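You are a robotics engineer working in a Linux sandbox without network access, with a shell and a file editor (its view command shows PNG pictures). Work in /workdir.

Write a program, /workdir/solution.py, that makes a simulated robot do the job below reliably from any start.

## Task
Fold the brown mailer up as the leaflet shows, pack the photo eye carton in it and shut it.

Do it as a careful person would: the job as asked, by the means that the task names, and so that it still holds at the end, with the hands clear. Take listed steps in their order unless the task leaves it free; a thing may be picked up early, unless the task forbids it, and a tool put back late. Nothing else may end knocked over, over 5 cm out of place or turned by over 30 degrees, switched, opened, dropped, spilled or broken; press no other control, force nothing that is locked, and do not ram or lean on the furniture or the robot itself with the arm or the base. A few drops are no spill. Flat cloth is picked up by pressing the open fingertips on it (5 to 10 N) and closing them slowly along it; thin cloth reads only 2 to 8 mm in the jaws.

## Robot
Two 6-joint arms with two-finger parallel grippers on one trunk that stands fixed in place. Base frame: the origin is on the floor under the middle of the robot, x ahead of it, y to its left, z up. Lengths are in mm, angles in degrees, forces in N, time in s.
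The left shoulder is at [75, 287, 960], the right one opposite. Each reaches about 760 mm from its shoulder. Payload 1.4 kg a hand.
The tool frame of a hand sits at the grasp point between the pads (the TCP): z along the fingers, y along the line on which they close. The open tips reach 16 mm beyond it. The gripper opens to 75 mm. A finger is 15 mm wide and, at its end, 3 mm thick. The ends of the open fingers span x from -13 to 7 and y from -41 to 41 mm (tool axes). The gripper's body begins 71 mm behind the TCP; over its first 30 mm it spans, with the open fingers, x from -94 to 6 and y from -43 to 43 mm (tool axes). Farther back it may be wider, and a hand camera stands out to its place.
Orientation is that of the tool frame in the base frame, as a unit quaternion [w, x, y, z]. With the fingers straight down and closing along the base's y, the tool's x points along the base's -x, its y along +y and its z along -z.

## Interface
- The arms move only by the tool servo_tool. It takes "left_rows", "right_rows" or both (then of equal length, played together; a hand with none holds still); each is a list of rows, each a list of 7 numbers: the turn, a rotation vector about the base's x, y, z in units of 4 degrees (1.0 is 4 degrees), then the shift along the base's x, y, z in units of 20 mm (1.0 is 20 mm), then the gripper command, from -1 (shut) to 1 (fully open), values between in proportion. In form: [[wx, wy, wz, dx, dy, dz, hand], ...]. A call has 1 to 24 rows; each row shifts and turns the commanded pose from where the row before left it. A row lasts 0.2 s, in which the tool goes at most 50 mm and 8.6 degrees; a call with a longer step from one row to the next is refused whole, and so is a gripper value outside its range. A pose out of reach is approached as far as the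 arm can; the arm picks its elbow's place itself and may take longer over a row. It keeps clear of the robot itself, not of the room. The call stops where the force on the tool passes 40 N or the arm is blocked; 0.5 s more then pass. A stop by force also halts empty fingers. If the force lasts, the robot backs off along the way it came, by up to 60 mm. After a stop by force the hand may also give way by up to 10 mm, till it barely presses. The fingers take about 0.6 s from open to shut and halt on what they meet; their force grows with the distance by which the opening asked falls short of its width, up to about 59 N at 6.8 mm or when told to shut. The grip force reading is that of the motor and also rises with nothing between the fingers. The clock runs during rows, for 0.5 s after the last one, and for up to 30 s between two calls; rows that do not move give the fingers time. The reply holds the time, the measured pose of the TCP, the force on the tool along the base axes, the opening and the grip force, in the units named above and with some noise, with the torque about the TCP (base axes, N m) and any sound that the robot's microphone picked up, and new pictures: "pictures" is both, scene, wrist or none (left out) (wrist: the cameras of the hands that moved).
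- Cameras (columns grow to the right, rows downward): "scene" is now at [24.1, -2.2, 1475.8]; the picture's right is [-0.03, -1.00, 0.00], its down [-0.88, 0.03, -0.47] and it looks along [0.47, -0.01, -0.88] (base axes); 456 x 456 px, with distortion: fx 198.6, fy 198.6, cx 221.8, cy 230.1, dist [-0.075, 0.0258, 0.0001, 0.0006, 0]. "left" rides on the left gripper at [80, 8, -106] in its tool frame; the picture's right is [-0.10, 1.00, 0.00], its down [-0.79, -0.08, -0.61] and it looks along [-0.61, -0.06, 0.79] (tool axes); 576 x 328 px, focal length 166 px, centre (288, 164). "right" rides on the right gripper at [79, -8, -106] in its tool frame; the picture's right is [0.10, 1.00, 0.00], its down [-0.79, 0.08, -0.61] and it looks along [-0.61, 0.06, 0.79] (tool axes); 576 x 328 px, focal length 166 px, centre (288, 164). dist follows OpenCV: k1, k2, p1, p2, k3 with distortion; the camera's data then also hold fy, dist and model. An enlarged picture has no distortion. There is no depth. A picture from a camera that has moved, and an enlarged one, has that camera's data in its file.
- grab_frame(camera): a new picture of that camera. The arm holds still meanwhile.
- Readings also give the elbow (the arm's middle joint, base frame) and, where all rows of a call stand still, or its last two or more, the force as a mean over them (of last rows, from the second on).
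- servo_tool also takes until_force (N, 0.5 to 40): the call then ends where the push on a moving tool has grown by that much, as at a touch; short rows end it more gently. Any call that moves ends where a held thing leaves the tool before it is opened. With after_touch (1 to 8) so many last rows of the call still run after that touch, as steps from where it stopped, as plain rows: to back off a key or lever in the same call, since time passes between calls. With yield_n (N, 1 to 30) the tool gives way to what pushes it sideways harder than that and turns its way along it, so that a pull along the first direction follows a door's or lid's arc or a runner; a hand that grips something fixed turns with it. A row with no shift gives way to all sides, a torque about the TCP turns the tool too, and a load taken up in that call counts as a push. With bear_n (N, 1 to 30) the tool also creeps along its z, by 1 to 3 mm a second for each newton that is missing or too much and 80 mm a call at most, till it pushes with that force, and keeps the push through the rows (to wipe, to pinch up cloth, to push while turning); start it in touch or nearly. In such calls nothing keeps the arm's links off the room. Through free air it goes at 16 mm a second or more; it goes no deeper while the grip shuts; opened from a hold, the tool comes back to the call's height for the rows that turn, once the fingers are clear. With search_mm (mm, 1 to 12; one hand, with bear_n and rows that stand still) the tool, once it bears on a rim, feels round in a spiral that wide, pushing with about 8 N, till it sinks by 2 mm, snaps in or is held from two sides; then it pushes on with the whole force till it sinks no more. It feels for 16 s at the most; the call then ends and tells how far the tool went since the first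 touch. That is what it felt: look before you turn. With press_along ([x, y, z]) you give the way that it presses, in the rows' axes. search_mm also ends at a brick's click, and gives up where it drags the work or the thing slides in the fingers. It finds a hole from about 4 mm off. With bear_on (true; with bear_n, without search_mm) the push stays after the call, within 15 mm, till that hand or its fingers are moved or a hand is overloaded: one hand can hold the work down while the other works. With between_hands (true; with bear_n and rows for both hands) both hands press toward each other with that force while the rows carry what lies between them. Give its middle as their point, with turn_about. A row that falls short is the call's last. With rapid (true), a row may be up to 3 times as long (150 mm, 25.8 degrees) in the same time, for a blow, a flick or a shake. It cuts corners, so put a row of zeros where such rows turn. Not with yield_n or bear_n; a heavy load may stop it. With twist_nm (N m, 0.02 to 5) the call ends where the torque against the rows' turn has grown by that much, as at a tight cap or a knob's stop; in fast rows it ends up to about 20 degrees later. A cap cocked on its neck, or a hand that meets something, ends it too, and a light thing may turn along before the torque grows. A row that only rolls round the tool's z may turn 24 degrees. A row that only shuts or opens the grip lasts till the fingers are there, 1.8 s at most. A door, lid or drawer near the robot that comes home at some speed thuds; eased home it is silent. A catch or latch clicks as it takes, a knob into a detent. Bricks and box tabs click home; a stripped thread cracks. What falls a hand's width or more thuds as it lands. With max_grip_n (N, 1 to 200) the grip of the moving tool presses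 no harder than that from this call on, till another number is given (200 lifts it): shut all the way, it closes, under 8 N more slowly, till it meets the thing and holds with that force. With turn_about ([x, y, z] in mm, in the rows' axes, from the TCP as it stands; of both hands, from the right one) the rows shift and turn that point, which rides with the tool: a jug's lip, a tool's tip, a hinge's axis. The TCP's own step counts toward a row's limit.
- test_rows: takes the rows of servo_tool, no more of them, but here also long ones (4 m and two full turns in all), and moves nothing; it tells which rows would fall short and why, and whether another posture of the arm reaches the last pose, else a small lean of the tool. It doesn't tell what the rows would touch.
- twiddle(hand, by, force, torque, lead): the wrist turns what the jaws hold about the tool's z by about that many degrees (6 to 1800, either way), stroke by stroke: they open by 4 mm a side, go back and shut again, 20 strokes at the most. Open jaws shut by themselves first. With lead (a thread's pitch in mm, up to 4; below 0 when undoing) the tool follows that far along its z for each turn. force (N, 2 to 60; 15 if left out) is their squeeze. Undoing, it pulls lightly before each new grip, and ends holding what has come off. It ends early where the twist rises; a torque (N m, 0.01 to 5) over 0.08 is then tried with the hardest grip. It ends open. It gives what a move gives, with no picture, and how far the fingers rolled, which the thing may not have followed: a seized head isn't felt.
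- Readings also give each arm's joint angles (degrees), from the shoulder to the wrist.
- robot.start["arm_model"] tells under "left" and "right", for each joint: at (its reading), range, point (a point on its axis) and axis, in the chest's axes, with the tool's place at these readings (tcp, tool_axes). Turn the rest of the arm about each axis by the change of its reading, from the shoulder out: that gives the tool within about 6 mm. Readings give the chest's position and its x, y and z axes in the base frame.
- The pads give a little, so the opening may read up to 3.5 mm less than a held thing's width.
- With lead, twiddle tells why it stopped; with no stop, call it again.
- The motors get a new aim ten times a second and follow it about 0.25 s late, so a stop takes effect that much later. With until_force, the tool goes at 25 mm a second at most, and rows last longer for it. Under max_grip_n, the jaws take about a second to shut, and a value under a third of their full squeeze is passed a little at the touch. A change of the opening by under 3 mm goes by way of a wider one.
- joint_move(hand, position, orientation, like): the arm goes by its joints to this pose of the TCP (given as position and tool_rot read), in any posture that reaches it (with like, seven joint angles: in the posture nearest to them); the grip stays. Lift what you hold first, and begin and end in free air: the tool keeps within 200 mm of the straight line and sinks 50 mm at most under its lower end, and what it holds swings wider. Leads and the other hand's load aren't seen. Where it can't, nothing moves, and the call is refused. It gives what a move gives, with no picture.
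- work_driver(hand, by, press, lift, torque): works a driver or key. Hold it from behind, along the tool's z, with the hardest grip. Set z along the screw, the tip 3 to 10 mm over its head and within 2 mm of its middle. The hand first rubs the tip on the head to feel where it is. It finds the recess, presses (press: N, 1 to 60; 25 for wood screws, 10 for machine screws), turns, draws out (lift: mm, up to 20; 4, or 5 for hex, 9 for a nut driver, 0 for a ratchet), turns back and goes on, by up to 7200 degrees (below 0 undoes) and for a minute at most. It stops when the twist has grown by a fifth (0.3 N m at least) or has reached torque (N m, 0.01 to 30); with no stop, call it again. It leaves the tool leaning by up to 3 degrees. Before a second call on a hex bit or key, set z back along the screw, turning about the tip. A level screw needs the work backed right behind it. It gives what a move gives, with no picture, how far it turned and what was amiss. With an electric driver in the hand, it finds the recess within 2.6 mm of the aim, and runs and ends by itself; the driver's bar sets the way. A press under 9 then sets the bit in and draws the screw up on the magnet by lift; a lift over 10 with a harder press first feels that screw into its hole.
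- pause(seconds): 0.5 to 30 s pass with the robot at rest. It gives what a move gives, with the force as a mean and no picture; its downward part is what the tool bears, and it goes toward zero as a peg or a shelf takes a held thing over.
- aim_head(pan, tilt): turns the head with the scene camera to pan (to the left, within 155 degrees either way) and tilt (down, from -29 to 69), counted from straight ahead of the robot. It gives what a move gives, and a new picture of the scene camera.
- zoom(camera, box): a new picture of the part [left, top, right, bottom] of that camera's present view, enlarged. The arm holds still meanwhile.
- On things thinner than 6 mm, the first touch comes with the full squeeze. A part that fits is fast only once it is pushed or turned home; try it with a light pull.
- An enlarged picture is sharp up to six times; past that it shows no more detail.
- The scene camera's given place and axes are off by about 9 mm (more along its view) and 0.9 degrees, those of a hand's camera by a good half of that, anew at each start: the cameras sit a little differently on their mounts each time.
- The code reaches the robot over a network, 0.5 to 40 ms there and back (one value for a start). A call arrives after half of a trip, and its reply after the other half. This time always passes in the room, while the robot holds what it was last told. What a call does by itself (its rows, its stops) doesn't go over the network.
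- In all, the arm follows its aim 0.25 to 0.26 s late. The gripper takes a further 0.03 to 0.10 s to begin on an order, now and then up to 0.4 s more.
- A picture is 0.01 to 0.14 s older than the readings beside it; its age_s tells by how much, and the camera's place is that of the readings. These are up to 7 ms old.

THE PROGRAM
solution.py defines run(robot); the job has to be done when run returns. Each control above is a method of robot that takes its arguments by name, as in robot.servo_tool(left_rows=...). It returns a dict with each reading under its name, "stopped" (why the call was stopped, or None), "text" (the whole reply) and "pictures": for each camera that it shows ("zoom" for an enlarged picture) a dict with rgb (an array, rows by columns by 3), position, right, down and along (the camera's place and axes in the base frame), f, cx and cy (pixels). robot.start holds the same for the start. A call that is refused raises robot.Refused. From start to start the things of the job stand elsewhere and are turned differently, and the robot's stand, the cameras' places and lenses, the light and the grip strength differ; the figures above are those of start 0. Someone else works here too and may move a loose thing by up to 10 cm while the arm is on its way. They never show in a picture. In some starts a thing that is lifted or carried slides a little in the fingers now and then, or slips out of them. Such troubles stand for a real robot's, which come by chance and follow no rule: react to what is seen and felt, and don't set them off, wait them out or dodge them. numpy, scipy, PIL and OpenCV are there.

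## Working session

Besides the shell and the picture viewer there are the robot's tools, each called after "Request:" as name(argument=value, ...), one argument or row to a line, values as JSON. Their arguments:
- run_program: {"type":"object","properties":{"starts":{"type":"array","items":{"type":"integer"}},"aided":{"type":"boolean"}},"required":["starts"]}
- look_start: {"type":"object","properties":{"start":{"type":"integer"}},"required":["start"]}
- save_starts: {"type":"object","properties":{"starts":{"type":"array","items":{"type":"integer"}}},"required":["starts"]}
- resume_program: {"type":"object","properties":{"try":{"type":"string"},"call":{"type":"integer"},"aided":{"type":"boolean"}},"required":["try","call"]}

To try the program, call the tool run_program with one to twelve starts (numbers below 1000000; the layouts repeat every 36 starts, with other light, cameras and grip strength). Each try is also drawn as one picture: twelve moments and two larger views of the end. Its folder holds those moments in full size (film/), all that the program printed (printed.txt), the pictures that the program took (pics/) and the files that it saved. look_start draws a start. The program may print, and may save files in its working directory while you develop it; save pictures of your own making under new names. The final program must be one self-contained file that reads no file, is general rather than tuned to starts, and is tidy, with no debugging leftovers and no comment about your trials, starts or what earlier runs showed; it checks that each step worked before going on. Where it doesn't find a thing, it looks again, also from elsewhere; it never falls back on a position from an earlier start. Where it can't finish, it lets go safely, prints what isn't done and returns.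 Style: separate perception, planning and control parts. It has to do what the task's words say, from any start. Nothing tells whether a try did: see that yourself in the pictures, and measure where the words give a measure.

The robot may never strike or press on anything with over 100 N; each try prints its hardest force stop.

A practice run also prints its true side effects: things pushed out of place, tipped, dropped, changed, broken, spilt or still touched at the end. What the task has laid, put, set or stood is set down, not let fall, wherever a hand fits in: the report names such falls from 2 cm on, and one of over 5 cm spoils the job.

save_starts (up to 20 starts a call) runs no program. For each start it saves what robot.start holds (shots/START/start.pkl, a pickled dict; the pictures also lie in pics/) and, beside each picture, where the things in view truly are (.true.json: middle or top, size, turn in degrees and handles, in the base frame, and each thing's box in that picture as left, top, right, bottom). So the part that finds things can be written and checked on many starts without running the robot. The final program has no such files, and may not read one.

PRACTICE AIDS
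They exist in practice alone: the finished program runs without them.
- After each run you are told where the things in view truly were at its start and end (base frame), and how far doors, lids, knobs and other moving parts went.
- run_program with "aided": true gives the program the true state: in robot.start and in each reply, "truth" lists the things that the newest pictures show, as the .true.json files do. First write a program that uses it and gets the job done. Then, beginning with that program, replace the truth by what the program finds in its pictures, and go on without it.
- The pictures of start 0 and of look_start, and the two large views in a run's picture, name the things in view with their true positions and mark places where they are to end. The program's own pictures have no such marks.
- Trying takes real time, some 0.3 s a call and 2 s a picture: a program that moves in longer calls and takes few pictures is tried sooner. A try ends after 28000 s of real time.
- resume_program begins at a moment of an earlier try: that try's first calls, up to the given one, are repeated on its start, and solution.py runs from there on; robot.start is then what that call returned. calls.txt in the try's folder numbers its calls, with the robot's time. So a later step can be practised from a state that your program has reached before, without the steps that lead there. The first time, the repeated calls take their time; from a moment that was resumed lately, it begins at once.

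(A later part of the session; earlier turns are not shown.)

```bash
cd /workdir; cat src/h_job.py | sed -n 1,330p
```

```text
# ----------------------------------------------------------------------------------- the job

WORK_AREA = vec(470, 40, TABLE)
GLANCES = (0, 62), (25, 55), (-25, 55)
LOOSE_CREASES = 'back', 'front', 'left outer', 'right outer'


def require(condition, complaint):
    if not condition:
        raise Failure(complaint)


class Job:
    """The steps of the job. Each one checks its result and can be begun anew with parked hands."""

    def __init__(self, robot):
        self.hands = Hands(robot)
        self.eyes = Eyes(robot, self.hands)
        self.mailer = self.carton = self.planner = self.places = None
        self.holder = self.grip = self.leaning_hand = None
        self.retries = self.clicks_before = 0
        self.left_to_do = [
            ('find the mailer and the carton', 'survey'), ('learn where the hands are', 'calibrate'),
            ('make room for the work', 'make_room'), ('crease the front and back walls', 'crease_walls'),
            ('stand the back wall up', 'raise_back'), ('stand the front wall up', 'raise_front'),
            *[(f'{text} on the {hand}', step, hand) for hand in HANDS
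              for text, step in (('fold the ears in', 'tuck_ears'), ('lock the side wall', 'lock_side'))],
            ('pack the carton', 'pack'), *[(f'fold the {hand} wing', 'fold_wing', hand) for hand in HANDS],
            ('fold the flap', 'fold_flap'), ('shut the lid', 'shut_lid')]

    def work(self):
        while self.left_to_do:
            self.attempt(*self.left_to_do[0])
            self.left_to_do.pop(0)

    def attempt(self, text, step, *arguments, tries=4):
        for self.retries in range(tries):
            try:
                if self.retries and self.mailer:
                    self.mailer = self.mailer.bent({wall: min(self.mailer.angle(wall), 90) for wall in WALLS_UP})
                    self.look(doubtful=['front'] if self.mailer.angle('left outer') < 80 else [], search=True)
                return getattr(self, step)(*arguments)
            except Failure as failure:
                print(f'Trouble in the step "{text}": {failure}.')
                self.withdraw()
                if isinstance(failure, TooNear) and self.places:
                    self.planner.stand += 10
                    self.places, _ = self.planner.places(self.mailer.place, self.cartons())
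        raise Failure(text)

    def withdraw(self):
        """Let go of everything and park both hands."""
        for hand in sorted(HANDS, key=lambda hand: hand in (self.holder, self.leaning_hand)):
            for shift in (None, (20, 0, 80), (60, 50 * -SIGN[hand], 40), None):
                try:
                    self.hands.back_off(hand, shift)
                    self.hands.park(hand)
                    break
                except Failure:
                    continue
        self.holder = self.leaning_hand = None

    def play(self, *strokes):
        self.hands.play(placed(chain(*strokes), self.mailer.place))

    def cartons(self):
        """The carton, as long as it lies on the table."""
        return [self.carton] if self.carton else []

    def distance_from(self, stage):
        return np.abs((self.mailer.place.values() - self.places[stage].values()) * vec(1, 1, 3)).max()

    def own_tip(self, hand):
        return self.mailer.place.local(self.hands.tip(hand)) * vec(SIGN[hand], 1, 1)

    # Looking

    def fits(self, expected, doubtful, search):
        """Fits of the mailer's model, ever less trusting: as expected, with loose creases, anywhere near."""
        start, changed = self.mailer.bent(expected), tuple(expected)
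        loose = [name for name in NAMES if name.split()[-1] in CREASE_SCAN and name in (*LOOSE_CREASES, *changed, *doubtful)]
        if not search:
            view = self.eyes.scene(np.vstack([start.points(), self.mailer.points()]), 30)
            yield measure_mailer(view, start, changed, doubtful)
            yield measure_mailer(view, self.mailer, changed, loose)
        guesses = [(start, doubtful, 130), (self.mailer, loose, 130), (self.mailer, doubtful, 300)]
        if self.mailer.angle('flap') > 20:
            guesses[1:1] = [(self.mailer.bent({'lid': angle, 'flap': 50}), ['lid'], 130) for angle in (52, 3)]
        for shape, scanned, reach in guesses:
            shape = search_mailer(self.eyes.scene(shape.points(), reach + 10), shape, reach, np.arange(-45, 46, 5))
            yield measure_mailer(self.eyes.scene(shape.points(), 30), shape, changed, scanned)

    def look(self, expected=None, doubtful=(), search=False):
        """Measure the mailer anew, starting from the expected angles; doubtful creases are scanned."""
        best, top = None, 0.15
        for mailer, quality in self.fits(expected or {}, doubtful, search):
            if quality > top:
                best, top = mailer, quality + 0.06
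            if top > 0.66:
                break
        require(best, 'the mailer does not look as it should')
        self.mailer = best

    def find_blank(self):
        wide = self.eyes.scene(WORK_AREA[None], 520)
        mailer = search_mailer(wide, Mailer(Place(*WORK_AREA[:2], 0), {}), 330, np.arange(-180, 180, 5))
        close = self.eyes.scene(mailer.points(), 45)
        mailer, _ = fit_mailer(close, mailer, {})
        found = locate_camera(close, mailer.place, vec(12, 12, 12, 0.9, 0.9, 0.9))
        if found:
            self.eyes.learn(found[0])
            self.mailer = mailer
        return found

    def find_carton(self):
        """Find the yellow carton: where it was, then on the whole table, then with the head turned."""
        home = self.hands.reply['head pan, tilt']
        for glance in ('near', 'wide', *GLANCES[1:]):
            if glance in GLANCES:
                self.eyes.aim(*glance)
            near = glance == 'near' and self.carton
            view = self.eyes.scene(self.carton.corners(), 130) if near else self.eyes.scene(WORK_AREA[None], 620)
            carton, miss = find_carton(view, view.yellow, last=self.carton)
            if carton and (not near or miss > 2.5):
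                view = self.eyes.scene(carton.corners(), 70)
                carton, miss = find_carton(view, view.yellow, last=self.carton)
            if glance in GLANCES:
                self.eyes.aim(*home)
            if miss < 6:
                self.carton = carton
                return
        raise Failure('the photo eye carton is not to be seen')

    def survey(self):
        self.hands.park(*HANDS)
        for glance in (None, *GLANCES):
            if glance:
                self.eyes.aim(*glance)
            if self.find_blank():
                break
        require(self.mailer, 'the mailer is not to be seen')
        wide = self.eyes.scene(self.mailer.place.world([(0, 0, 0)]) + vec(110, -60, 0), 470)
        edge, (green, _) = find_edge(wide, self.mailer.place), find_carton(wide, wide.green)
        require(edge, 'the edge of the table is not to be seen')
        self.planner = Planner(self.hands.arms, edge, find_leaflet(wide, self.mailer, edge), [green] if green else [])
        self.find_carton()

    def calibrate(self, chosen=slice(None)):
        """Fit each arm's errors to what its camera sees of the flat blank."""
        for hand, arm in self.hands.arms.items():
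            place, sightings = self.mailer.place, []
            for goal in list(self.planner.lookouts(hand, place))[chosen]:
                self.hands.play([stroke(hand, goal, speed=35, spin=7), stroke(hand, goal)])
                view, mount = self.eyes.wrist(hand)
                found = locate_camera(view, place, vec(15, 15, 15, 4, 4, 4))
                if found:
                    weight = np.linalg.inv(np.linalg.cholesky(found[1] + np.diag(vec(0.5, 0.5, 0.4, 0.09, 0.09, 0.08) ** 2)))
                    sightings.append(Sighting(self.hands.joints(hand), self.hands.lead(hand), mount, view.position,
                                              view.rot, weight))
                    arm.learn(arm.sightings + sightings)
            self.hands.play([stroke(hand, raised(self.hands.goal[hand], 70), speed=35)])
            self.hands.park(hand)
            self.look()
            unmoved = np.abs(self.mailer.place.values() - place.values()).max() < 2.5
            arm.sightings += sightings if unmoved else []
            arm.learn(arm.sightings)
            require(len(arm.sightings) >= 4, 'the hand did not get enough views of the blank')

    # Sliding and holding

    def carton_offset(self):
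        """Where the hand's camera sees the carton, from where it is thought to be; None if it is elsewhere."""
        view, _ = self.eyes.wrist('right')
        seen, miss = find_carton(view, view.glaring_yellow, last=self.carton)
        if miss < 15 and abs(wrap(seen.place.yaw - self.carton.place.yaw, 180)) < 14:
            offset = self.carton.place.local(seen.place.origin)
            if (np.abs(offset) < (26, 13, 1)).all():
                return self.carton.place.rot @ (offset * vec(0.4, 1, 0))
        if miss < 5:
            self.carton = seen
        return None

    def slide_carton(self, target):
        outline = self.carton._replace(place=Place(0, 0, 0)).shell() - TABLE * EZ
        route = self.planner.route(outline, self.carton.place, target, [self.mailer])
        paths = {'right': self.planner.pressing('right', route, (0, 0, self.carton.size[2]), 24, [self.mailer], 5)[0]}
        self.hands.hover(paths, 90)
        self.hands.play([stroke('right', raised(drawn_back(paths['right'][0], 35), 12)._replace(force=NO_FORCE))])
        if self.carton_offset() is None:
            self.hands.hover(paths, 90)
        else:
            self.hands.hover(paths, 20)
            self.hands.drag(paths)
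            self.carton = self.carton._replace(place=target)
        self.hands.park('right')
        self.find_carton()

    def improve_carton(self, tray, workroom=()):
        """Slide the carton to a better spot; tells whether there was one."""
        spot = self.planner.picking_spot(self.carton, self.mailer, tray, workroom)
        if np.linalg.norm(spot.origin - self.carton.place.origin) < 25:
            return False
        self.slide_carton(spot)
        return True

    def make_room(self):
        """Plan the places of the work, and slide the carton aside if it is in their way or badly placed for packing."""
        planner = self.planner
        for _ in range(4):
            self.places, margin = planner.places(self.mailer.place, [self.carton])
            places, better = (self.places, margin) if margin > 0.75 else planner.places(self.mailer.place, [])
            if better < margin + 0.2 and planner.packing(self.carton, planner.tray_at(self.places))[1] > 0.35:
                return
            if not self.improve_carton(planner.tray_at(places), planner.workroom(places)):
                return
        self.places, _ = planner.places(self.mailer.place, [self.carton])

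    def slide_to_edge(self):
        """Slide the blank till its front wall overhangs the table."""
        target = self.places['scoop']
        for slack in (0, 0, 1, 2, 3, 4):
            start = self.mailer.place
            overhang = -self.planner.edge.beyond(start.world((SCOOP_GRIP.x, -109.3, 0)))
            miss = np.abs((start.values() - target.values()) * vec(1, 1, 4)).max()
            if -7 - slack < overhang - OVERHANG < 11 + 2 * slack and miss < 18 + 4 * slack:
                return
            route = self.planner.route(card_points(self.mailer.angles, RIM[::4]), start, target, [self.carton])
            paths = self.planner.drag_blank(route, [self.carton])
            self.hands.hover(paths, 100, 30)
            self.look()
            if np.linalg.norm(self.mailer.place.origin - start.origin) < 12:
                self.hands.drag(paths)
                self.mailer = self.mailer._replace(place=target)
            else:
                self.hands.hover(paths, 100)
            self.hands.park(*HANDS)
            self.look(search=True)
        raise Failure('the blank does not slide to the edge')

    def check_grip(self):
        """Make sure that the holder still pinches the front wall, and note where."""
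        rot, shift = panel_poses(self.mailer.angles)['front']
        x, y, z = (self.own_tip(self.holder) - shift) @ rot
        require(0.8 < self.hands.opening(self.holder) < 5 and abs(z) < 12 and -104 < y < -66,
                'the front wall is not between the fingers')
        self.grip = self.grip._replace(x=x, y=y)

    def let_go(self):
        hand = self.holder or self.leaning_hand
        if hand:
            self.play(leave_front(hand, self.grip, self.mailer.angle('front')) if self.holder else leave_wall(hand))
            self.holder = self.leaning_hand = None
            self.hands.park(hand)

    def pinch_front(self, hand, stage):
        """Get the front wall between the fingers; a flat one is scooped up at the table's edge."""
        self.let_go()
        self.look()
        self.grip, angle = SCOOP_GRIP if stage == 'walls' else HOLD_GRIP[hand], self.mailer.angle('front')
        if angle < 38:
            self.slide_to_edge()
            if abs(self.mailer.angle('back')) + abs(angle) < 5:
                self.calibrate(slice(1, None, 2))
                self.slide_to_edge()
            self.holder = hand
            self.play(scoop_front())
            self.look({'front': 52})
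        else:
            self.holder, end = hand, 90 if angle > 70 else angle
            self.play(take_front(hand, self.grip, angle), [stroke(hand, front_grip(self.grip, end, 6))])
            self.look({'front': end})
        self.check_grip()

    def bring(self, stage, hand):
        """Hold the mailer by its front wall at the place of a stage."""
        if self.holder != hand:
            self.pinch_front(hand, stage)
        start, target = self.mailer.place, self.places[stage]
        if self.distance_from(stage) > (9 if self.retries else 16):
            angle = 55 if self.mailer.angle('front') < 75 else 90
            self.hands.park(OTHER[hand])
            hold = front_grip(self.grip, angle)
            outline = card_points(self.mailer.angles, RIM[::4])
            self.hands.play(carry(hand, hold, self.planner.route(outline, start, target, self.cartons(), hand, hold)))
            self.mailer = self.mailer._replace(place=target)
            self.look({'front': angle - 1})
            self.check_grip()

    def lean_on(self, hand):
        """Hold the tray by the top of a side wall, anew if the hand has slid off."""
        def steady():
            return self.leaning_hand == hand and abs(self.own_tip(hand)[2] - WALL_HOLD[hand].tip[2]) < 7

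        if not steady():
            self.let_go()
            self.hands.park(*HANDS)
            self.look()
            if self.distance_from('lid') > 30 and self.lid_tilt() < 30:
                self.bring('lid', 'left')
                self.let_go()
                self.look()
            self.leaning_hand = hand
            self.play(hold_wall(hand))
            self.hands.wait(1.5)
            self.look()
            require(steady(), 'the hand has missed the side wall')

    # Folding

    def crease_walls(self):
        self.bring('walls', 'right')
        self.play(pitch_floor(self.grip))
        self.look({'front': 70, 'back': 30}, ['back'])
        require(self.mailer.angle('back') > 15, 'the back wall is not creased')
        self.check_grip()

    def raise_back(self):
        self.bring('walls', 'right')
        self.play(push_back_over(self.grip, self.mailer.angle('back')))
        self.play(crush_back(self.grip, self.own_tip('left')))
        self.look({'front': 92, 'back': 85, 'left back ear': -20, 'right back ear': -20}, ['back'])
        require(self.mailer.angle('back') > 72, 'the back wall does not stand')
        self.check_grip()

    def raise_front(self):
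        self.bring('walls', 'right')
        self.play(push_front_over(self.grip))
        self.holder = None
```

```bash
cd /workdir; cat src/h_job.py | sed -n 330,520p
```

```text
        self.holder = None
        self.look({'front': 130})
        self.play(crush_front(self.own_tip('right')))
        self.hands.park(*HANDS)
        ears = [f'{hand} front ear' for hand in HANDS]
        self.look({'front': 85, **dict.fromkeys(ears, -12)}, ['front', *ears])
        require(self.mailer.angle('front') > 69, 'the front wall does not stand')

    def tuck_ears(self, hand):
        ears, self.clicks_before = [f'{hand} {wall} ear' for wall in ('front', 'back')], self.hands.clicks
        self.bring(hand, OTHER[hand])
        self.play(fold_ears(hand, self.mailer.angle(ears[0])))
        self.look({ear: 80 for ear in ears}, ['back', *ears])
        require(min(map(self.mailer.angle, ears)) > 55, 'an ear sticks out')
        self.check_grip()

    def clicks(self):
        """How many tabs of the present side wall have been heard to click home."""
        return self.hands.clicks - self.clicks_before

    def side_stands(self, hand):
        scanned = [f'{hand} outer'] if self.clicks() else [f'{hand} inner', f'{hand} outer']
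        self.look({**side_angles(hand, self.clicks() > 0), 'back': 85}, scanned)
        return self.mailer.angle(f'{hand} outer') > 80

    def fold_side(self, hand):
        outer, top, inner = (f'{hand} {name}' for name in ('outer', 'top', 'inner'))
        self.bring(hand, OTHER[hand])
        for _ in range(2):
            if self.mailer.angle(outer) < 14:
                self.play(roll_box(self.holder, self.grip))
                self.look({outer: 20}, [outer])
                self.check_grip()
        require(self.mailer.angle(outer) > 10, 'the side wall is not creased')
        if self.mailer.angle(outer) < 75 and self.mailer.angle(top) + self.mailer.angle(inner) < 22:
            self.play(raise_side(hand), stand_lid_up(hand), bend_side_in(hand))
        else:
            self.play(regain_side(hand))
        self.play(roll_side_in(hand))
        for _ in range(4):
            if self.clicks() < 2 and self.own_tip(hand)[2] < 40:
                self.play(squeeze_side(hand, self.own_tip(hand)[2]))
                self.play(rub_side_down(hand, self.grip, self.own_tip(hand)[2]))
        self.play(leave_side(hand, self.own_tip(hand)[2]))

    def lock_side(self, hand):
        if not (self.retries and self.side_stands(hand) and self.clicks()):
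            self.clicks_before = self.hands.clicks
            self.fold_side(hand)
        if self.side_stands(hand) and self.clicks() < 2:
            self.play(press_side_top(hand))
            self.side_stands(hand)
        require(self.clicks() and self.mailer.angle(f'{hand} outer') > 80, 'the tabs have not clicked home')
        self.mailer = self.mailer.bent(side_angles(hand))

    # Packing and shutting

    def carton_is_packed(self):
        view = self.eyes.scene(self.mailer.points(), 30)
        carton, miss = find_carton(view, view.yellow, 2 * HALF)
        return carton and miss < 8 and (np.abs(self.mailer.place.local(carton.corners()))[:, :2] < (92, 62)).all()

    def reach_carton(self):
        """Bring the open hand over the carton; gives the goals to grip it, carry it and set it down."""
        for need in (0.25, 0.1, -0.1, -0.5, -np.inf, -np.inf):
            self.find_carton()
            (grip, vias, drop), margin = self.planner.packing(self.carton, self.mailer)
            if margin < need and self.improve_carton(self.mailer):
                self.look()
                continue
            self.hands.play([stroke('right', raised(grip, 60), speed=30, spin=8, settle=3)])
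            offset = self.carton_offset()
            if offset is not None:
                return moved(grip, *offset), vias, drop
            self.hands.park('right')
        raise Failure('the hand does not get at the carton')

    def pack(self):
        def held():
            return self.hands.opening('right') > width - 4.5

        if self.holder:
            self.bring('lid', self.holder)
            self.let_go()
        self.hands.park(*HANDS)
        self.look()
        if self.carton_is_packed():
            self.carton = None
            return
        grip, vias, drop = self.reach_carton()
        drop, width = to_own(drop, self.mailer.place, 'right'), self.carton.size[1]
        way = way_into_tray(drop)
        try:
            self.hands.play(grip_carton(grip, width, vias))
            require(held(), 'the carton is not between the fingers')
            self.play([stroke('right', raised(way[0], 0, width - 6), speed=15)])
            self.look()
            require(held(), 'the carton has slipped from the fingers')
            self.play(lower_carton(way, drop, width))
            require(self.own_tip('right')[2] < drop.tip[2] + 16, 'the carton does not go down into the tray')
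        except Failure:
            if held():
                now = self.hands.anchor('right')._replace(force=NO_FORCE)
                back = [raised(now, TABLE + 85 - now.tip[2]), *[raised(via, 30) for via in vias[::-1]]]
                self.hands.play(lower_carton(back, grip, width))
                self.hands.play(leave_carton(grip))
            raise
        self.play(leave_carton(drop, way[::-1]))
        self.hands.park('right')
        self.look()
        require(self.carton_is_packed(), 'the carton does not lie in the tray')
        self.carton = None

    def lid_angles(self):
        return {name: self.mailer.angle(name) for name in ('back', 'lid')}

    def lid_tilt(self):
        """How far the lid leans forward: 0 when it stands upright, 90 when it is shut."""
        return sum(self.lid_angles().values()) - 90

    def fold_wing(self, hand):
        wing = f'{hand} wing'
        self.lean_on(OTHER[hand])
        self.look(doubtful=[wing])
        for _ in range(4):
            if self.mailer.angle(wing) < 85:
                creased = self.mailer.angle(wing) > 25
                self.play(crush_wing(hand, self.lid_angles(), self.mailer.angle(wing)) if creased
                          else bend_wing(hand, self.lid_angles()))
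                self.hands.park(hand)
                self.look({wing: 92 if creased else 47}, [wing, 'lid'])
                self.lean_on(OTHER[hand])
        require(self.mailer.angle(wing) > 81 - 2 * self.retries, 'the wing sticks out')

    def fold_flap(self):
        self.lean_on('left')
        self.play(bend_flap('right', self.lid_angles(), max(self.mailer.angle('flap'), 0)))
        self.hands.park('right')
        self.look({'flap': 56, 'lid': 3, 'back': 87}, ['lid'])
        require(self.mailer.angle('flap') > 35, 'the flap is not creased')

    def lid_is_shut(self):
        self.look({'back': 90, 'lid': 90, 'flap': 90}, ['lid'])
        return self.lid_tilt() > 85 and lid_is_down(self.eyes.scene(self.mailer.points(), 30), self.mailer)

    def reopen_lid(self):
        """After a failure: stand the lid up again and fold anew what has sprung back; it stays down if its flap is in."""
        wings = {hand: f'{hand} wing' for hand in HANDS}
        self.look({'lid': 52, 'flap': 48}, ['lid'])
        if 20 < self.lid_tilt() < 66:
            self.lean_on('left')
            self.play(lift_lid('right', self.lid_tilt(), 48))
            self.hands.park('right')
            self.look({'lid': 0, 'flap': 48}, ['lid'])
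        if self.lid_tilt() < 30:
            self.look(doubtful=list(wings.values()))
            for hand, wing in wings.items():
                if self.mailer.angle(wing) < 83:
                    self.fold_wing(hand)
            self.mailer = self.mailer.bent({'flap': 48})
            self.fold_flap()

    def shut_lid(self):
        def now():
            return to_own(self.hands.anchor('right'), self.mailer.place, 'right')

        if self.retries:
            if self.lid_is_shut():
                return
            self.reopen_lid()
        self.lean_on('left')
        if self.lid_tilt() < 30:
            self.play(lower_lid('right', self.lid_tilt(), self.mailer.angle('flap')))
            self.play(enter_flap('right', now()))
            across = now()
            self.play(release_flap('right', across), press_lid('right', lid_hold(across)[1]))
        else:
            self.play(reach_lid('right', max(self.lid_tilt(), 60)), press_lid('right'))
        self.hands.park('right')
        self.let_go()
        require(self.lid_is_shut(), 'the lid does not stay shut')


def run(robot):
    job = Job(robot)
    try:
        job.work()
        print('The mailer is folded, packed and shut.')
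    except (Failure, robot.Refused) as trouble:
        job.withdraw()
        print(f'Gave up ({trouble}). Not done:', '; '.join(step[0] for step in job.left_to_do))
```

```bash
cd /workdir; cat src/f_places.py
```

```text
# ----------------------------------------------------------------------- planning: the places

STAND = 150.0    # no part of a low arm may come nearer to the robot's stand
AMPLE = 2.0      # margins count in units of what is needed; more than this is no better
OVERHANG = 25
DRAG_SPOTS = [(x * s, y) for s in (1, -1) for x, y in ((60, -25), (60, 25), (120, 30), (120, -30), (178, 0), (55, 135), (55, 190))]
PARK = {'left': Goal(vec(230, 480, 930), axes(-EZ, -EX), 0, NO_FORCE),
        'right': Goal(vec(250, -450, 930), axes(-EZ, -EX), 0, NO_FORCE)}
WALLS_UP = {'back': 88, 'front': 90}
Stage = namedtuple('Stage', 'angles rests strokes')


def side_angles(hand, locked=True):
    """The creases of a side when it is locked, or when it has been rolled in and has sprung open."""
    return {f'{hand} {name}': 90 if locked else angle
            for name, angle in (('front ear', 81), ('back ear', 81), ('outer', 50), ('top', 25), ('inner', 60))}


def stages():
    """For each part of the work: the mailer's shape, the points that must lie on the table, the strokes."""
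    def side(hand):
        holder, grip = OTHER[hand], HOLD_GRIP[OTHER[hand]]
        strokes = chain([stroke(holder, front_grip(grip, 90, 8))], fold_ears(hand), roll_box(holder, grip),
                        raise_side(hand), stand_lid_up(hand), bend_side_in(hand), roll_side_in(hand),
                        squeeze_side(hand, 17), rub_side_down(hand, grip, 20), leave_side(hand))
        if hand == 'left':
            strokes = chain(strokes, leave_front(holder, grip), take_front(hand, HOLD_GRIP[hand], 90))
        return Stage({**WALLS_UP, **(side_angles('left') if hand == 'right' else {})},
                     [(SIGN[holder] * (grip.x + 12), -66, 0)] + [(SIGN[hand] * x, -50, 0) for x in (110, 160)], strokes)

    floor = [(x, y, 0) for x in (-102, 102) for y in (-65, 65)]
    grip, lid, across = SCOOP_GRIP, {'back': 87, 'lid': 0}, on_lid(60, 73, 28, 40, 0)
    walls = chain(pitch_floor(grip), push_back_over(grip, 30), crush_back(grip, vec(68, 27, 38)), push_front_over(grip),
                  crush_front(vec(80, -27, 37)), take_front('right', HOLD_GRIP['right'], 86))
    shutting = chain(leave_front('left', HOLD_GRIP['left']), hold_wall('right'), bend_wing('left', lid),
                     crush_wing('left', lid), hold_wall('left'), bend_wing('right', lid), crush_wing('right', lid),
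                     bend_flap('right', lid), lower_lid('right', 0, 53), enter_flap('right', across),
                     release_flap('right', on_lid(71, 73, 39, 40, 0)), press_lid('right'))
    return {'scoop': Stage({}, [], scoop_front()), 'walls': Stage({}, floor, walls), 'left': side('left'),
            'right': side('right'),
            'lid': Stage({**WALLS_UP, **side_angles('left'), **side_angles('right')},
                         [(x, -56, 0) for x in (-93, 93)], shutting)}


def moments(strokes):
    """Each goal of the strokes as (hand, goal, the other hand's goal at that time)."""
    now = {}
    for item in strokes:
        now.update({hand: goals[-1] for hand, goals in item.paths.items()})
        for hand, goals in item.paths.items():
            yield from ((hand, goal, now.get(OTHER[hand]) if goal is goals[-1] else None) for goal in goals)


def best_option(options, checks, margin):
    """Of rows (most margin, cost, option), the one whose least margin less its cost is the greatest."""
    best, choice, checks = -np.inf, None, list(checks)
    for most, cost, option in sorted(options, key=lambda row: row[1] - row[0]):
        if most - cost <= best:
            break
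        for index, check in enumerate(checks):
            most = min(most, margin(option, check))
            if most - cost <= best + 0.03:
                checks.insert(0, checks.pop(index))
                break
        else:
            best, choice = most - cost, (option, most)
    if choice is None:
        raise Failure('there is no room on the table')
    return choice


class Planner:
    """Chooses where and how to work, so that the arms reach and nothing else is touched."""

    def __init__(self, arms, edge, leaflet, others):
        self.arms, self.edge, self.leaflet, self.others, self.stand = arms, edge, leaflet, others, STAND
        self.stages = {name: stage._replace(strokes=list(stage.strokes)) for name, stage in stages().items()}

    def room(self, points, cartons=()):
        """How far these points are from the leaflet, the other things and these cartons."""
        gaps = [sin(36) * (points[..., 2] - TABLE) - cos(36) * self.leaflet.beyond(points)]
        return np.min(gaps + [carton.gap(points) for carton in (*self.others, *cartons)], 0)

    def balls(self, hand, goal):
        """The balls of an arm at a goal, and its margin to its joints' limits and to the stand."""
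        arm = self.arms[hand]
        q, limit = arm.readings(goal.tip, goal.rot)
        centres, radii = arm.spheres(q + arm.errors[:6])
        lead = q + arm.give(q, arm.bearable(q, goal.force)) if goal.force.any() else q
        aimed = arm.spheres(lead)[0] if goal.force.any() else centres - arm.errors[12:15]
        stand = (np.maximum(aimed[:, 0] - self.stand, aimed[:, 2] - 910) - radii).min()
        limit = min(limit, (lead - Arm.LOW).min(), (Arm.HIGH - lead).min())
        return centres + arm.errors[12:15], radii, min(limit / 12, stand / 20)

    def margin(self, hand, goal, other=None, cartons=()):
        centres, radii, margin = self.balls(hand, goal)
        margin = min(margin, (self.room(centres, cartons) - radii).min() / 15 + 0.5)
        if other is not None:
            others, sizes, _ = self.balls(OTHER[hand], other)
            gap = (np.linalg.norm(centres[:, None] - others, axis=2) - radii[:, None] - sizes).min()
            margin = min(margin, (gap + 30) / 15)
        return margin

    def place_for(self, name, near, cartons):
        """The best place of the mailer for a stage, and its margin."""
        stage, normal, options = self.stages[name], self.edge.normal, []
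        outline = card_points(stage.angles, np.vstack([RIM[RIM[:, 5] < 0][::3, :3], GRID[::11]]))
        for yaw in bearing(normal) - 90 + np.arange(-56, 17, 6):
            rot = turn(EZ, yaw)
            if stage.rests:
                depths = -(stage.rests @ rot.T @ normal).min() + np.arange(0, 170, 18)
            else:
                depths = [-OVERHANG - rot @ vec(SCOOP_GRIP.x, -109.3, 0) @ normal]
            for depth, x in product(depths, np.arange(290, 480, 12)):
                place = Place(x, (self.edge.offset + depth - x * normal[0]) / normal[1], yaw)
                room = self.room(place.world(outline), cartons).min()
                cost = np.linalg.norm((place.values() - near.values()) * vec(1, 1, 2)) / 600
                options.append((min((room - 4) / 14, AMPLE), cost, place))

        def margin(place, check):
            hand, goal, other = check
            return self.margin(hand, to_world(goal, place, hand), other and to_world(other, place, OTHER[hand]), cartons)

        return best_option(options, moments(stage.strokes), margin)

    def places(self, start, cartons):
        """A place for each stage, and the least margin of all."""
        places, least = {}, AMPLE
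        for name in self.stages:
            start, margin = self.place_for(name, start, cartons)
            places[name], least = start, min(least, margin)
        return places, least

    def route(self, outline, start, end, cartons=(), hand=None, hold=None):
        """Places by which a thing with this outline slides from start to end without meeting the others."""
        def way(via):
            corners = [start, Place(*via, start.yaw), Place(*via, end.yaw), end] if via else [start, end]
            return [start] + [between(a, b, s) for a, b in zip(corners, corners[1:]) for s in np.arange(1, 7) / 6]

        def merit(via):
            places = way(via)
            room = [self.room(place.world(outline), cartons).min() for place in places]
            steps = np.diff([place.origin for place in places], axis=0)
            reach = min(self.margin(hand, to_world(hold, place, hand)) for place in places[::6]) if hand else AMPLE
            return (min(*room, 15, 30 * reach) + 0.1 * np.minimum(room, 15).mean()
                    - 0.02 * np.linalg.norm(steps, axis=1).sum() - bool(via))

        vias = [between(start, end, 0.5).origin + vec(x, y, 0) for x, y in product(range(-90, 91, 30), repeat=2)]
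        return way(max([None] + [tuple(via[:2]) for via in vias if self.edge.beyond(via) > 70], key=merit))

    def pressing(self, hand, route, spot, opening, cartons=(), force=7):
        """The goals of a hand that presses on a spot of a sliding thing, and their margin."""
        def goal(lean, index):
            outward = turn(EZ, lean[1]) @ unit((tips[index] - self.arms[hand].shoulder) * LEVEL)
            rot = axes(outward * sin(lean[0]) - EZ * cos(lean[0]), -outward)
            way = unit(tips[min(index + 1, len(tips) - 1)] - tips[max(index - 1, 0)])
            return Goal(tips[index] + 7 * sin(lean[0]) * EZ, rot, opening, load(force * (0.65 * way - EZ)))

        def margin(lean, check):
            return self.margin(hand, moved(goal(lean, check[0]), 0, 0, check[1]), cartons=cartons)

        tips = [place.world(spot) for place in route]
        options = [(AMPLE, lean[0] / 60 + abs(lean[1]) / 200, lean) for lean in product((8, 18, 28, 38), (0, -25, 25))]
        checks = [(index, 0) for index in range(0, len(route), 3)] + [(0, 80), (len(route) - 1, 80)]
        lean, least = best_option(options, checks, margin)
        return [goal(lean, index) for index in range(len(route))], least

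    def drag_blank(self, route, cartons):
        """The paths of both hands as they press on two spots of the blank that lie well apart."""
        def margin(paths, index):
            return self.margin('right', paths['right'][index], paths['left'][index]) - 0.5

        spots = [(x, y, 2 * HALF) for x, y in DRAG_SPOTS if self.edge.beyond(route[-1].world((x, y, 0))) > 20]
        options = []
        for (left, a), (right, b) in product(*([self.pressing(hand, route, spot, 0, cartons) for spot in spots] for hand in HANDS)):
            apart = np.array([one.tip - other.tip for one, other in zip(left, right)])
            options.append((min(a, b, np.linalg.norm(apart[0]) / 60 - 2, apart[:, 1].min() / 60),
                            left[0].rot[2, 2] + right[0].rot[2, 2], dict(left=left, right=right)))
        return best_option(options, range(0, len(route), 3), margin)[0]

    def lookouts(self, hand, place):
        """Varied poses from which a hand's camera sees the flat blank."""
        shoulder, middle = self.arms[hand].shoulder, place.world((0, 20, 0))
        middle[0] = max(middle[0], 370)
        outward = unit((middle - shoulder) * LEVEL)
        aside, reach = np.cross(EZ, outward), (middle - shoulder) @ outward
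        for out, side, roll, farther, across, height in (
                (30, 0, 0, 0, 0, 120), (12, 25, 70, -40, -50, 70), (45, 0, 85, 30, 60, 70),
                (12, -25, -70, -40, 50, 70), (45, 0, -85, 30, -60, 70), (10, 0, 0, -30, 0, 50)):
            rot = axes(outward * sin(out) / cos(out) + aside * sin(side) / cos(side) - EZ, -outward) @ turn(EZ, roll)
            radius = np.clip(reach + farther, 330, 460 if out < 20 else 560)
            goal = Goal(middle + outward * (radius - reach) + aside * across + EZ * height, rot, 0, NO_FORCE)
            goals = [moved(goal, shift, 0, 0) for shift in (0, 25, 50, 75)]
            yield from [goal for goal in goals if self.margin(hand, goal) > 0.9][:1]

    def workroom(self, places):
        """Balls, as rows of (x, y, z, radius), that fill what the mailer and the hands take up near the table."""
        rows = []
        for name, place in places.items():
            stage = self.stages[name]
            rows += [(*point, 20) for point in Mailer(place, stage.angles).points(GRID[::7])]
            for hand, goal, _ in moments(stage.strokes):
                rows += list(np.column_stack(self.balls(hand, to_world(goal, place, hand))[:2]))
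        return np.array([row for row in rows if row[2] - row[3] < TABLE + 50])

    def spare_spot(self, carton, balls, reach):
        """The nearest place for the carton that is clear of these balls and within this reach."""
        def slid(shift):
            origin = carton.place.origin + (*shift, 0)
            turned = bearing(origin - shoulder) - bearing(carton.place.origin - shoulder)
            return Place(*origin[:2], carton.place.yaw + turned)

        def merit(place):
            trial = carton._replace(place=place)
            corners = trial.corners()
            room = min((trial.gap(balls[:, :3]) - balls[:, 3]).min() + 15, self.room(corners).min(),
                       1.5 * self.edge.beyond(corners).min() - 15)
            beyond = np.linalg.norm((place.origin - shoulder) * LEVEL) - reach
            return 20 * min(room - 30, 0) - np.linalg.norm(place.origin - carton.place.origin) - 3 * max(beyond, 0)

        shoulder = self.arms['right'].shoulder
        return max(map(slid, product(range(-200, 201, 20), repeat=2)), key=merit)

    def picking_spot(self, carton, mailer, tray, workroom=()):
        """The nearest spare spot from which the carton can well be put into the tray."""
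        spots, best = [], (None, -np.inf)
        for clear, reach in (60, 500), (80, 475), (100, 500), (120, 475), (150, 500), (60, 440):
            around = [(*point, radius) for card, radius in ((mailer, 20), (tray, clear)) for point in card.points(GRID[::7])]
            spot = self.spare_spot(carton, np.array([*workroom, *around]), reach)
            if best[1] < 0.45 and tuple(spot.values()) not in spots:
                spots.append(tuple(spot.values()))
                best = max(best, (spot, self.packing(carton._replace(place=spot), tray)[1]), key=lambda row: row[1])
        return best[0]

    def tray_at(self, places):
        return Mailer(places['lid'], self.stages['lid'].angles)

    def loaded_margin(self, goal, points, spare=12):
        """The margin of the right arm where it also has to stay off these points and the table."""
        centres, radii, _ = self.balls('right', goal)
        gaps = np.minimum(cdist(centres, points).min(1) - spare, centres[:, 2] - TABLE + 8) - radii
        elbow = self.arms['right'].readings(goal.tip, goal.rot)[0][2]
        return min(self.margin('right', goal), gaps.min() / 12, (elbow - 38) / 12,
                   (hand_gap(goal, points[points[:, 2] > TABLE + 5]).min() - spare) / 5)

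    def transfer(self, carton, mailer):
        """The goals at which the carton is gripped and set down in the tray, and their margin."""
        def goals(option):
            flip, tilt, shift, end, roll = option
            rot = turn(EZ, flip) @ leaning(tilt, 0, 0)
            hold = vec(shift, 0, max(carton.size[2] - 18, 8))
            grip = Goal(carton.place.world(hold), carton.place.rot @ rot, min(carton.size[1] + 24, 75), NO_FORCE)
            packed = Place(*mailer.place.world((12, roll / 3, 0))[:2], mailer.place.yaw + end + flip)
            drop = Goal(packed.world(hold + 3.5 * EZ), packed.rot @ rot, carton.size[1] + 10, NO_FORCE)
            return grip, swung(drop, turn(mailer.place.rot[:, 0], roll), mailer.place.world((0, -carton.size[1] / 2, 3)))

        def margin(option, check):
            share, height = check
            grip, drop = (raised(goal, height) for goal in goals(option))
            if share <= 0:
                return self.loaded_margin(partway(grip, PARK['right'], -share), card)
            return self.loaded_margin(drop, card, 0) if share == 1 else self.margin('right', partway(grip, drop, share))

        card = mailer.points()
        options = [(0.8, roll / 60 + abs(tilt) / 300 + abs(shift) / 60
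                    + abs(wrap(mailer.place.yaw + end + flip - carton.place.yaw)) / 600, (flip, tilt, shift, end, roll))
                   for flip, tilt, shift, end, roll in product((0, 180), range(-42, 43, 6), (0, -18, 18), (0, 180), (3, 6, 9))]
        checks = [*product((0, 1), (0, 30, 60)), *product((-0.2, -0.1, 0.25, 0.5, 0.75), [60])]
        option, least = best_option(options, checks, margin)
        return *goals(option), least

    def carrying(self, grip, drop, mailer):
        """The goals by which the carton comes to the side of the tray, and the margin of that way."""
        def way(x, y, turned):
            own = to_own(drop, mailer.place, 'right')
            via, beside = (to_world(goal, mailer.place, 'right') for goal in (moved(own, x, y, 40), way_into_tray(own)[0]))
            return raised(grip, 35), via._replace(rot=blend(grip.rot, via.rot, turned)), via, beside

        def margin(goals, check):
            goal = partway(*goals[check[0]:check[0] + 2], check[1])
            return min(self.loaded_margin(goal, card), (cdist([goal.tip], card).min() - 50) / 12)

        card = mailer.points()
        ways = [way(*row) for row in product(range(180, 301, 30), (-70, -25, 20, 60, 100, 140), (1, 0.2))]
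        options = [(1.0, np.linalg.norm(goals[1].tip - grip.tip) / 500 + max(40 - self.edge.beyond(goals[1].tip), 0) / 100, goals)
                   for goals in ways]
        goals, least = best_option(options, product((0, 2, 1), np.arange(1, 9) / 8), margin)
        return goals[1:3], least

    def packing(self, carton, mailer):
        """The goals to grip the carton, carry it and set it down, and their least margin."""
        grip, drop, margin = self.transfer(carton, mailer)
        vias, room = self.carrying(grip, drop, mailer)
        return (grip, vias, drop), min(margin, room)
```

```bash
cd /workdir; sed -n 1,120p src/e_strokes.py; echo ......; sed -n 400,591p src/e_strokes.py
```

```text
# ---------------------------------------------------------------------- planning: the strokes
# Strokes are written in the mailer's frame as for the right hand. The left hand plays them
# mirrored, so that x points to each hand's own side. A lean is the tool's tilt toward x, its
# tilt toward y and the heading of its own x.

Goal = namedtuple('Goal', 'tip rot opening force')
Stroke = namedtuple('Stroke', 'paths speed spin settle track', defaults=(20, 6, None, None))
Grip = namedtuple('Grip', 'x y slant side')   # a pinch on the front wall
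SCOOP_GRIP = Grip(62, -82, 15, -1)
HOLD_GRIP = {'left': Grip(48, -82, 36, 1), 'right': Grip(62, -82, 36, 1)}
LID_HINGE = vec(12, 55.3, 54.4)
TUCK_SLANT = 33


def stroke(hand, *goals, **manner):
    return Stroke({hand: goals}, **manner)


def load(force=(0, 0, 0), moment=(0, 0, 0), arm=(0, 0, 0)):
    return np.r_[force, moment + np.cross(arm, force)].astype(float)


def leaning(toward_x, toward_y, heading):
    back = unit(vec(sin(toward_x) / cos(toward_x), sin(toward_y) / cos(toward_y), 1))
    tilt = turn(unit(np.cross(EZ, back)), np.degrees(np.arccos(min(back[2], 1))))
    return tilt @ axes(-EZ, vec(cos(heading), sin(heading), 0))


def at(tip, lean, opening=0, force=(0, 0, 0)):
    return Goal(vec(*tip), leaning(*lean), opening, load(force))


def on_panel(name, angles, spot):
    rot, shift = panel_poses(angles)[name]
    return shift + rot @ vec(*spot)


def pinch(name, angles, spot, slant, side, opening=0):
    """The fingers on both faces of a panel, slanting away from its outward direction."""
    rot, shift = panel_poses(angles)[name]
    outward = vec(*PANELS[name].outward, 0)
    along = np.cross(EZ, outward)
    back, across = outward * cos(slant) + along * sin(slant), along * cos(slant) - outward * sin(slant)
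    return Goal(shift + rot @ vec(*spot, 0), rot @ axes(-back, across * side), opening, NO_FORCE)


def moved(goal, *shift):
    return goal._replace(tip=goal.tip + vec(*shift))


def drawn_back(goal, distance):
    return goal._replace(tip=goal.tip - goal.rot[:, 2] * distance)


def partway(start, end, share):
    return Goal(start.tip + (end.tip - start.tip) * share, blend(start.rot, end.rot, share),
                start.opening + (end.opening - start.opening) * share, start.force + (end.force - start.force) * share)


def swung(goal, rot, pivot):
    return goal._replace(tip=pivot + rot @ (goal.tip - pivot), rot=rot @ goal.rot)


def mirror(goal):
    flip = vec(-1, 1, 1)
    return Goal(flip * goal.tip, flip[:, None] * goal.rot * vec(1, -1, 1), goal.opening, goal.force * np.r_[flip, -flip])


def to_world(goal, place, hand):
    goal = goal if hand == 'right' else mirror(goal)
    return Goal(place.world(goal.tip), place.rot @ goal.rot, goal.opening, (goal.force.reshape(2, 3) @ place.rot.T).ravel())


def to_own(goal, place, hand):
    goal = Goal(place.local(goal.tip), place.rot.T @ goal.rot, goal.opening, (goal.force.reshape(2, 3) @ place.rot).ravel())
    return goal if hand == 'right' else mirror(goal)


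def placed(strokes, place):
    for item in strokes:
        yield item._replace(paths={hand: [to_world(goal, place, hand) for goal in goals]
                                   for hand, goals in item.paths.items()})


def hand_gap(goal, points):
    """About how far each point is from the fingers, the gripper's body and the camera."""
    x, y, z = ((points - goal.tip) @ goal.rot).T
    depth, aside = -z, np.abs(y) - goal.opening / 2
    finger = np.max([-depth, depth - 90, x - 7, 0.71 * (-x - 8 - depth), -aside, 0.95 * (aside - 3 - 0.32 * depth)], 0)
    body = np.max([85 - depth, depth - 190, x - 7, -x - 94, np.abs(y) - 48], 0)
    camera = np.max([np.abs(depth - 130) - 18, -x, x - 100, np.abs(y) - 22], 0)
    return np.min([finger, body, camera], 0)


def hold_down(hand, spot, lean, force=18, height=80):
    yield stroke(hand, at((*spot, height), lean), at((*spot, 14), lean), speed=25, settle=2)
    yield stroke(hand, at((*spot, 2), lean), speed=6)
    yield stroke(hand, at((*spot, 2), lean, 0, (0, 0, -force)))


def let_up(hand, spot, lean):
    yield stroke(hand, at((*spot, 2), lean), at((*spot, 12), lean))


def front_grip(grip, angle, down=0, opening=0, back=0):
    goal = pinch('front', {'front': angle}, (grip.x, grip.y - back), grip.slant, grip.side, opening)
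    return goal._replace(force=load((0, 0, -down)))


def take_front(hand, grip, angle):
    yield stroke(hand, front_grip(grip, angle, 0, 40, 60), front_grip(grip, angle, 0, 40, 40), settle=2)
    yield stroke(hand, front_grip(grip, angle, 0, 40), speed=10)
    yield stroke(hand, front_grip(grip, angle))


def pinch_anew(hand, grip, angle):
    """Loosen the pinch for a moment, so that a mailer that has turned in the fingers lies flat again."""
    yield stroke(hand, front_grip(grip, angle), *[front_grip(grip, angle, 0, 12)] * 3)
......
    opening = 35 if height < 40 else 60
    yield stroke(hand, astride(89.5 - opening / 2, height, opening), astride(89.5 - opening / 2, 90, opening),
                 at((200, -10, 125), (20, -10, -85), opening))


def press_side_top(hand, force=14):
    yield stroke(hand, at((200, -10, 125), (20, -10, -85)), astride(85.5, 90, 0), astride(85.5, 68, 0), settle=1)
    yield stroke(hand, astride(85.5, 57, 0), speed=4)
    yield stroke(hand, astride(85.5, 56, 0, force, 2))
    yield stroke(hand, astride(85.5, 57, 0), astride(85.5, 90, 0), at((200, -10, 125), (20, -10, -85)), speed=15)


WALL_HOLD = {'left': at((89, 15, 57), (33, -5, -90)), 'right': at((86, 16, 60), (30, -14, 0))}


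def hold_wall(hand, force=24):
    """Hold the tray down by the top of a side wall."""
    hold = WALL_HOLD[hand]
    yield stroke(hand, moved(hold, 90, -30, 70), moved(hold, 45, -20, 50), moved(hold, 0, 0, 10), settle=1)
    yield stroke(hand, hold, speed=4)
    yield stroke(hand, hold._replace(force=load((-0.12 * force, 0, -force))))


def leave_wall(hand):
    hold = WALL_HOLD[hand]
    yield stroke(hand, hold, moved(hold, 0, 0, 13), speed=8)
    yield stroke(hand, moved(hold, 45, -20, 50), moved(hold, 90, -30, 70))


def bend_wing(hand, lid, top=95):
    """Pinch the wing and turn it forward."""
    axis = -panel_poses(lid)['lid'][0][:, 1] * crease_length('right wing')

    def held(angle, opening=0, back=0, moment=0.0):
        goal = pinch('right wing', {**lid, 'right wing': angle}, (109.4, 178), 45, -1, opening)
        return drawn_back(goal, back)._replace(force=load(moment=axis * moment))

    yield stroke(hand, moved(held(0, 50, 30), 45, 0, 0), held(0, 50, 30), speed=25, settle=2)
    yield stroke(hand, held(0, 50), speed=10)
    yield stroke(hand, held(0))
    yield stroke(hand, held(15, moment=1), held(30, moment=0.6),
                 *[held(a, moment=0.45) for a in np.linspace(30, top, 8)[1:]], speed=5, spin=4)
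    rest = 0.58 * top
    yield stroke(hand, *[held(a) for a in np.linspace(top, rest, 4)[1:]])
    yield stroke(hand, held(rest, 16), held(rest, 16, 45), speed=12)


def crush_wing(hand, lid, rest=47):
    """Straddle lid and wing and squeeze them flat, so that the wing will spring back to square."""
    rot = panel_poses(lid)['lid'][0]

    def around(angle, force=0.0, radius=34, out=0, gap=16, width=None):
        opening = (width or radius * sin(angle)) + gap
        goal = pinch('lid', lid, (92.4 + radius * cos(angle) + out, 178), -45, -1, opening)
        return Goal(goal.tip + rot[:, 2] * (opening / 2 - gap), goal.rot, opening,
                    load(rot @ vec(-sin(angle), 0, cos(angle)) * 0.65 * force))

    start = min(rest - 12, 65)
    yield stroke(hand, moved(around(start, out=22), 0, 0, 12), around(start, out=22), settle=2)
    yield stroke(hand, around(start), around((start + 90) / 2, 1.5, 31), around(90, 2.5, 30), speed=6)
    yield stroke(hand, around(115, 3, 32, gap=14), around(135, 3, 35, gap=9), speed=6)
    yield stroke(hand, around(150, 1, 35, gap=4), *[around(180, 0, 29, gap=1.5, width=6)._replace(opening=3)] * 2, speed=4)
    yield stroke(hand, around(150, gap=6), around(130, gap=10), around(110), around(90), around(70), speed=6)
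    yield stroke(hand, around(70, out=35), speed=15)


def bend_flap(hand, lid, start=0, tool=68, back=-52, fore=10):
    """Pinch the flap, turn it forward, and swing the lid back beneath it to fold it further."""
    def held(tilt, turned, opening=0, out=0, moment=0.0, pull=0.0):
        angles = {'back': lid['back'], 'lid': tilt + 90 - lid['back'], 'flap': turned - tilt}
        goal = drawn_back(pinch('flap', angles, (12, 245.7), -38, -1, opening), out)
        return goal._replace(force=load((0, pull * cos(tilt), pull * sin(tilt)), 154 * moment * EX))

    tilt = lid['back'] + lid['lid'] - 90
    first = min(tilt + start, tool)
    yield stroke(hand, moved(held(tilt, first, 56, 10), 110, 0, 0), held(tilt, first, 56, 10), settle=2)
    yield stroke(hand, held(tilt, first, 56), speed=10)
    yield stroke(hand, held(tilt, first))
    turns = [held(tilt, t, moment=1 if t < 20 else 0.5) for t in (15, 30, 43, 55, tool) if t > first or t == tool]
    yield stroke(hand, *turns, speed=5, spin=4)
    yield stroke(hand, held(tilt - 14, tool, moment=0.5, pull=2),
                 *[held(t, tool, moment=0.6, pull=1.5) for t in np.linspace(-28, back, 3)], speed=6)
    yield stroke(hand, *[held(t, tool, moment=0.3) for t in np.linspace(back, fore, 6)[1:]], speed=8)
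    yield stroke(hand, held(0, 60))
    yield stroke(hand, held(0, 60, 20), held(0, 60, 20, 45), speed=12)


def lift_lid(hand, start, flap, back=-32):
    """Push the lid open again by the rim of its flap."""
    def before(tilt, gap=4, drop=22, force=0.0):
        rim = on_panel('flap', {'back': 90, 'lid': tilt, 'flap': flap}, (25, 265, 0))
        return at(rim - vec(0, gap, drop), (TUCK_SLANT, 0, 0), 0, (0, force, 0))

    yield stroke(hand, moved(before(start, 26), 130, 0, 40), before(start, 26), settle=2)
    yield stroke(hand, *[before(tilt, force=1.2) for tilt in np.linspace(start, back, 7)], speed=7)
    yield stroke(hand, before(back / 2), before(5, 15), moved(before(5, 35), 40, 0, 45), speed=12)


def over_lid(rear, tilt, opening, force=(0, 0, 0)):
    """The open hand across lid and flap, with its rear finger on this spot of the lid."""
    rot = turn(EX, tilt)
    return Goal(rear + rot @ vec(0, -opening / 2, 7 * sin(TUCK_SLANT)),
                rot @ axes(-vec(sin(TUCK_SLANT), 0, cos(TUCK_SLANT)), EX), opening, load(force))


def lower_lid(hand, start, flap):
    """Bring the lid down with the rear finger and curl the flap under it with the front one."""
    def lid_frame(tilt, back=91):
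        rot, shift = panel_poses({'back': back, 'lid': tilt + 90 - back})['lid']
        return rot, shift + rot @ vec(LID_HINGE[0], 218.7, 0)

    def pushing(tilt, hand_tilt=0, force=0.0, opening=75, back=91):
        rot, crease = lid_frame(tilt, back)
        return over_lid(crease + rot @ vec(0, -25, -HALF), hand_tilt, opening, rot[:, 2] * force)

    def curling(tilt, angle, rear, radius, inward):
        rot, crease = lid_frame(tilt)
        rear = crease + rot @ vec(0, -rear, -HALF)
        span = rear - crease - rot @ turn(EX, angle) @ vec(0, radius, -HALF)
        return over_lid(rear, bearing(span[1:]), np.linalg.norm(span), (0, inward, -0.8))

    first = pushing(max(start, 0), back=85)
    yield stroke(hand, moved(first, 0, 10, 50), moved(first, 0, 8, 0), settle=1.5)
    for row in (10, 0, 0.3), (20, 0, 0.5), (35, 0, 0.8), (47, -4, 1), (57, -9, 1), (57, -9, 1, 60):
        if row[0] > start:
            yield stroke(hand, pushing(*row), track=7 if row[0] < 40 else 5)
    rows = (57, min(flap, 70), 26, 37, 0), (57, 75, 30, 36, 0.3), (57, 92, 33, 35, 0.8), (57, 110, 36, 35, 1), (58, 123, 36, 35, 1)
    yield stroke(hand, *[curling(*row) for row in rows], track=4)


def lid_hold(goal):
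    """For a hand across the lid: the lid's tilt, the rear finger's radius and the hand's tilt."""
    hand_tilt = bearing(-goal.rot[1:, 1])
    arm = goal.tip - over_lid(LID_HINGE, hand_tilt, goal.opening).tip
    return bearing((arm[2], -arm[1])) + 1.2, np.hypot(*arm[1:]), hand_tilt


def on_lid(tilt, radius, hand_tilt, opening, force):
    return over_lid(LID_HINGE + radius * vec(0, -sin(tilt - 1.2), cos(tilt - 1.2)), hand_tilt, opening,
                    force * vec(0, -cos(tilt), -sin(tilt)))


def enter_flap(hand, now, end=71):
    tilt, radius, hand_tilt = lid_hold(now)
    yield stroke(hand, *[on_lid(tilt + (end - tilt) * s, radius, hand_tilt + (end - tilt) * s, now.opening, 1.2)
                         for s in (0.5, 1)], track=3)


def release_flap(hand, now):
    tilt, radius, hand_tilt = lid_hold(now)
    yield stroke(hand, on_lid(tilt + 1, radius, hand_tilt - 12, now.opening + 13, 1.3),
                 on_lid(tilt + 3, radius, hand_tilt - 26, now.opening + 27, 1.5), on_lid(tilt + 7, radius, 2, 68, 1.5), track=4)


def reach_lid(hand, tilt, radius=74):
    above = moved(on_lid(tilt, radius, 0, 68, 0), 0, 0, 10)
    yield stroke(hand, moved(above, 120, 0, 70), moved(above, 20, 0, 45), above, settle=1.5)


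def press_lid(hand, radius=74):
    yield stroke(hand, on_lid(86, radius, 0, 68, 2), on_lid(93, radius, 0, 68, 3), track=4)
    shut = on_lid(90, radius, 0, 68, 0)
    yield stroke(hand, shut, moved(shut, 0, 0, 20), speed=4)
    yield stroke(hand, moved(shut, 40, 0, 80), moved(shut, 170, 0, 90))


def raised(goal, height, opening=None):
    return moved(goal, 0, 0, height)._replace(opening=goal.opening if opening is None else opening)


def grip_carton(grip, width, vias):
    """Pick the carton up and carry it low over the table; these strokes are in the base frame."""
    yield stroke('right', raised(grip, 35), settle=2)
    yield stroke('right', grip, speed=8)
    yield stroke('right', *[raised(grip, 0, width - 6)] * 2)
    yield stroke('right', *[raised(goal, 0, width - 6) for goal in (raised(grip, 35), *vias)], speed=15)


def way_into_tray(drop):
    """From beside the tray, well in front of the lid, to above the carton's place in it."""
    return [moved(drop, 165, -25, 70), moved(drop, 0, -25, 70), raised(drop, 62)]


def lower_carton(way, drop, width):
    yield stroke('right', *[raised(goal, 0, width - 6) for goal in (*way, raised(drop, 55))], speed=15, settle=2.5)
    yield stroke('right', raised(drop, 14, width - 6), speed=10)
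    yield stroke('right', raised(drop, 0, width - 6)._replace(force=load(-4 * EZ)), speed=4)


def leave_carton(drop, way=()):
    yield stroke('right', raised(drop, 1))
    yield stroke('right', raised(drop, 62), *way, speed=15)
```

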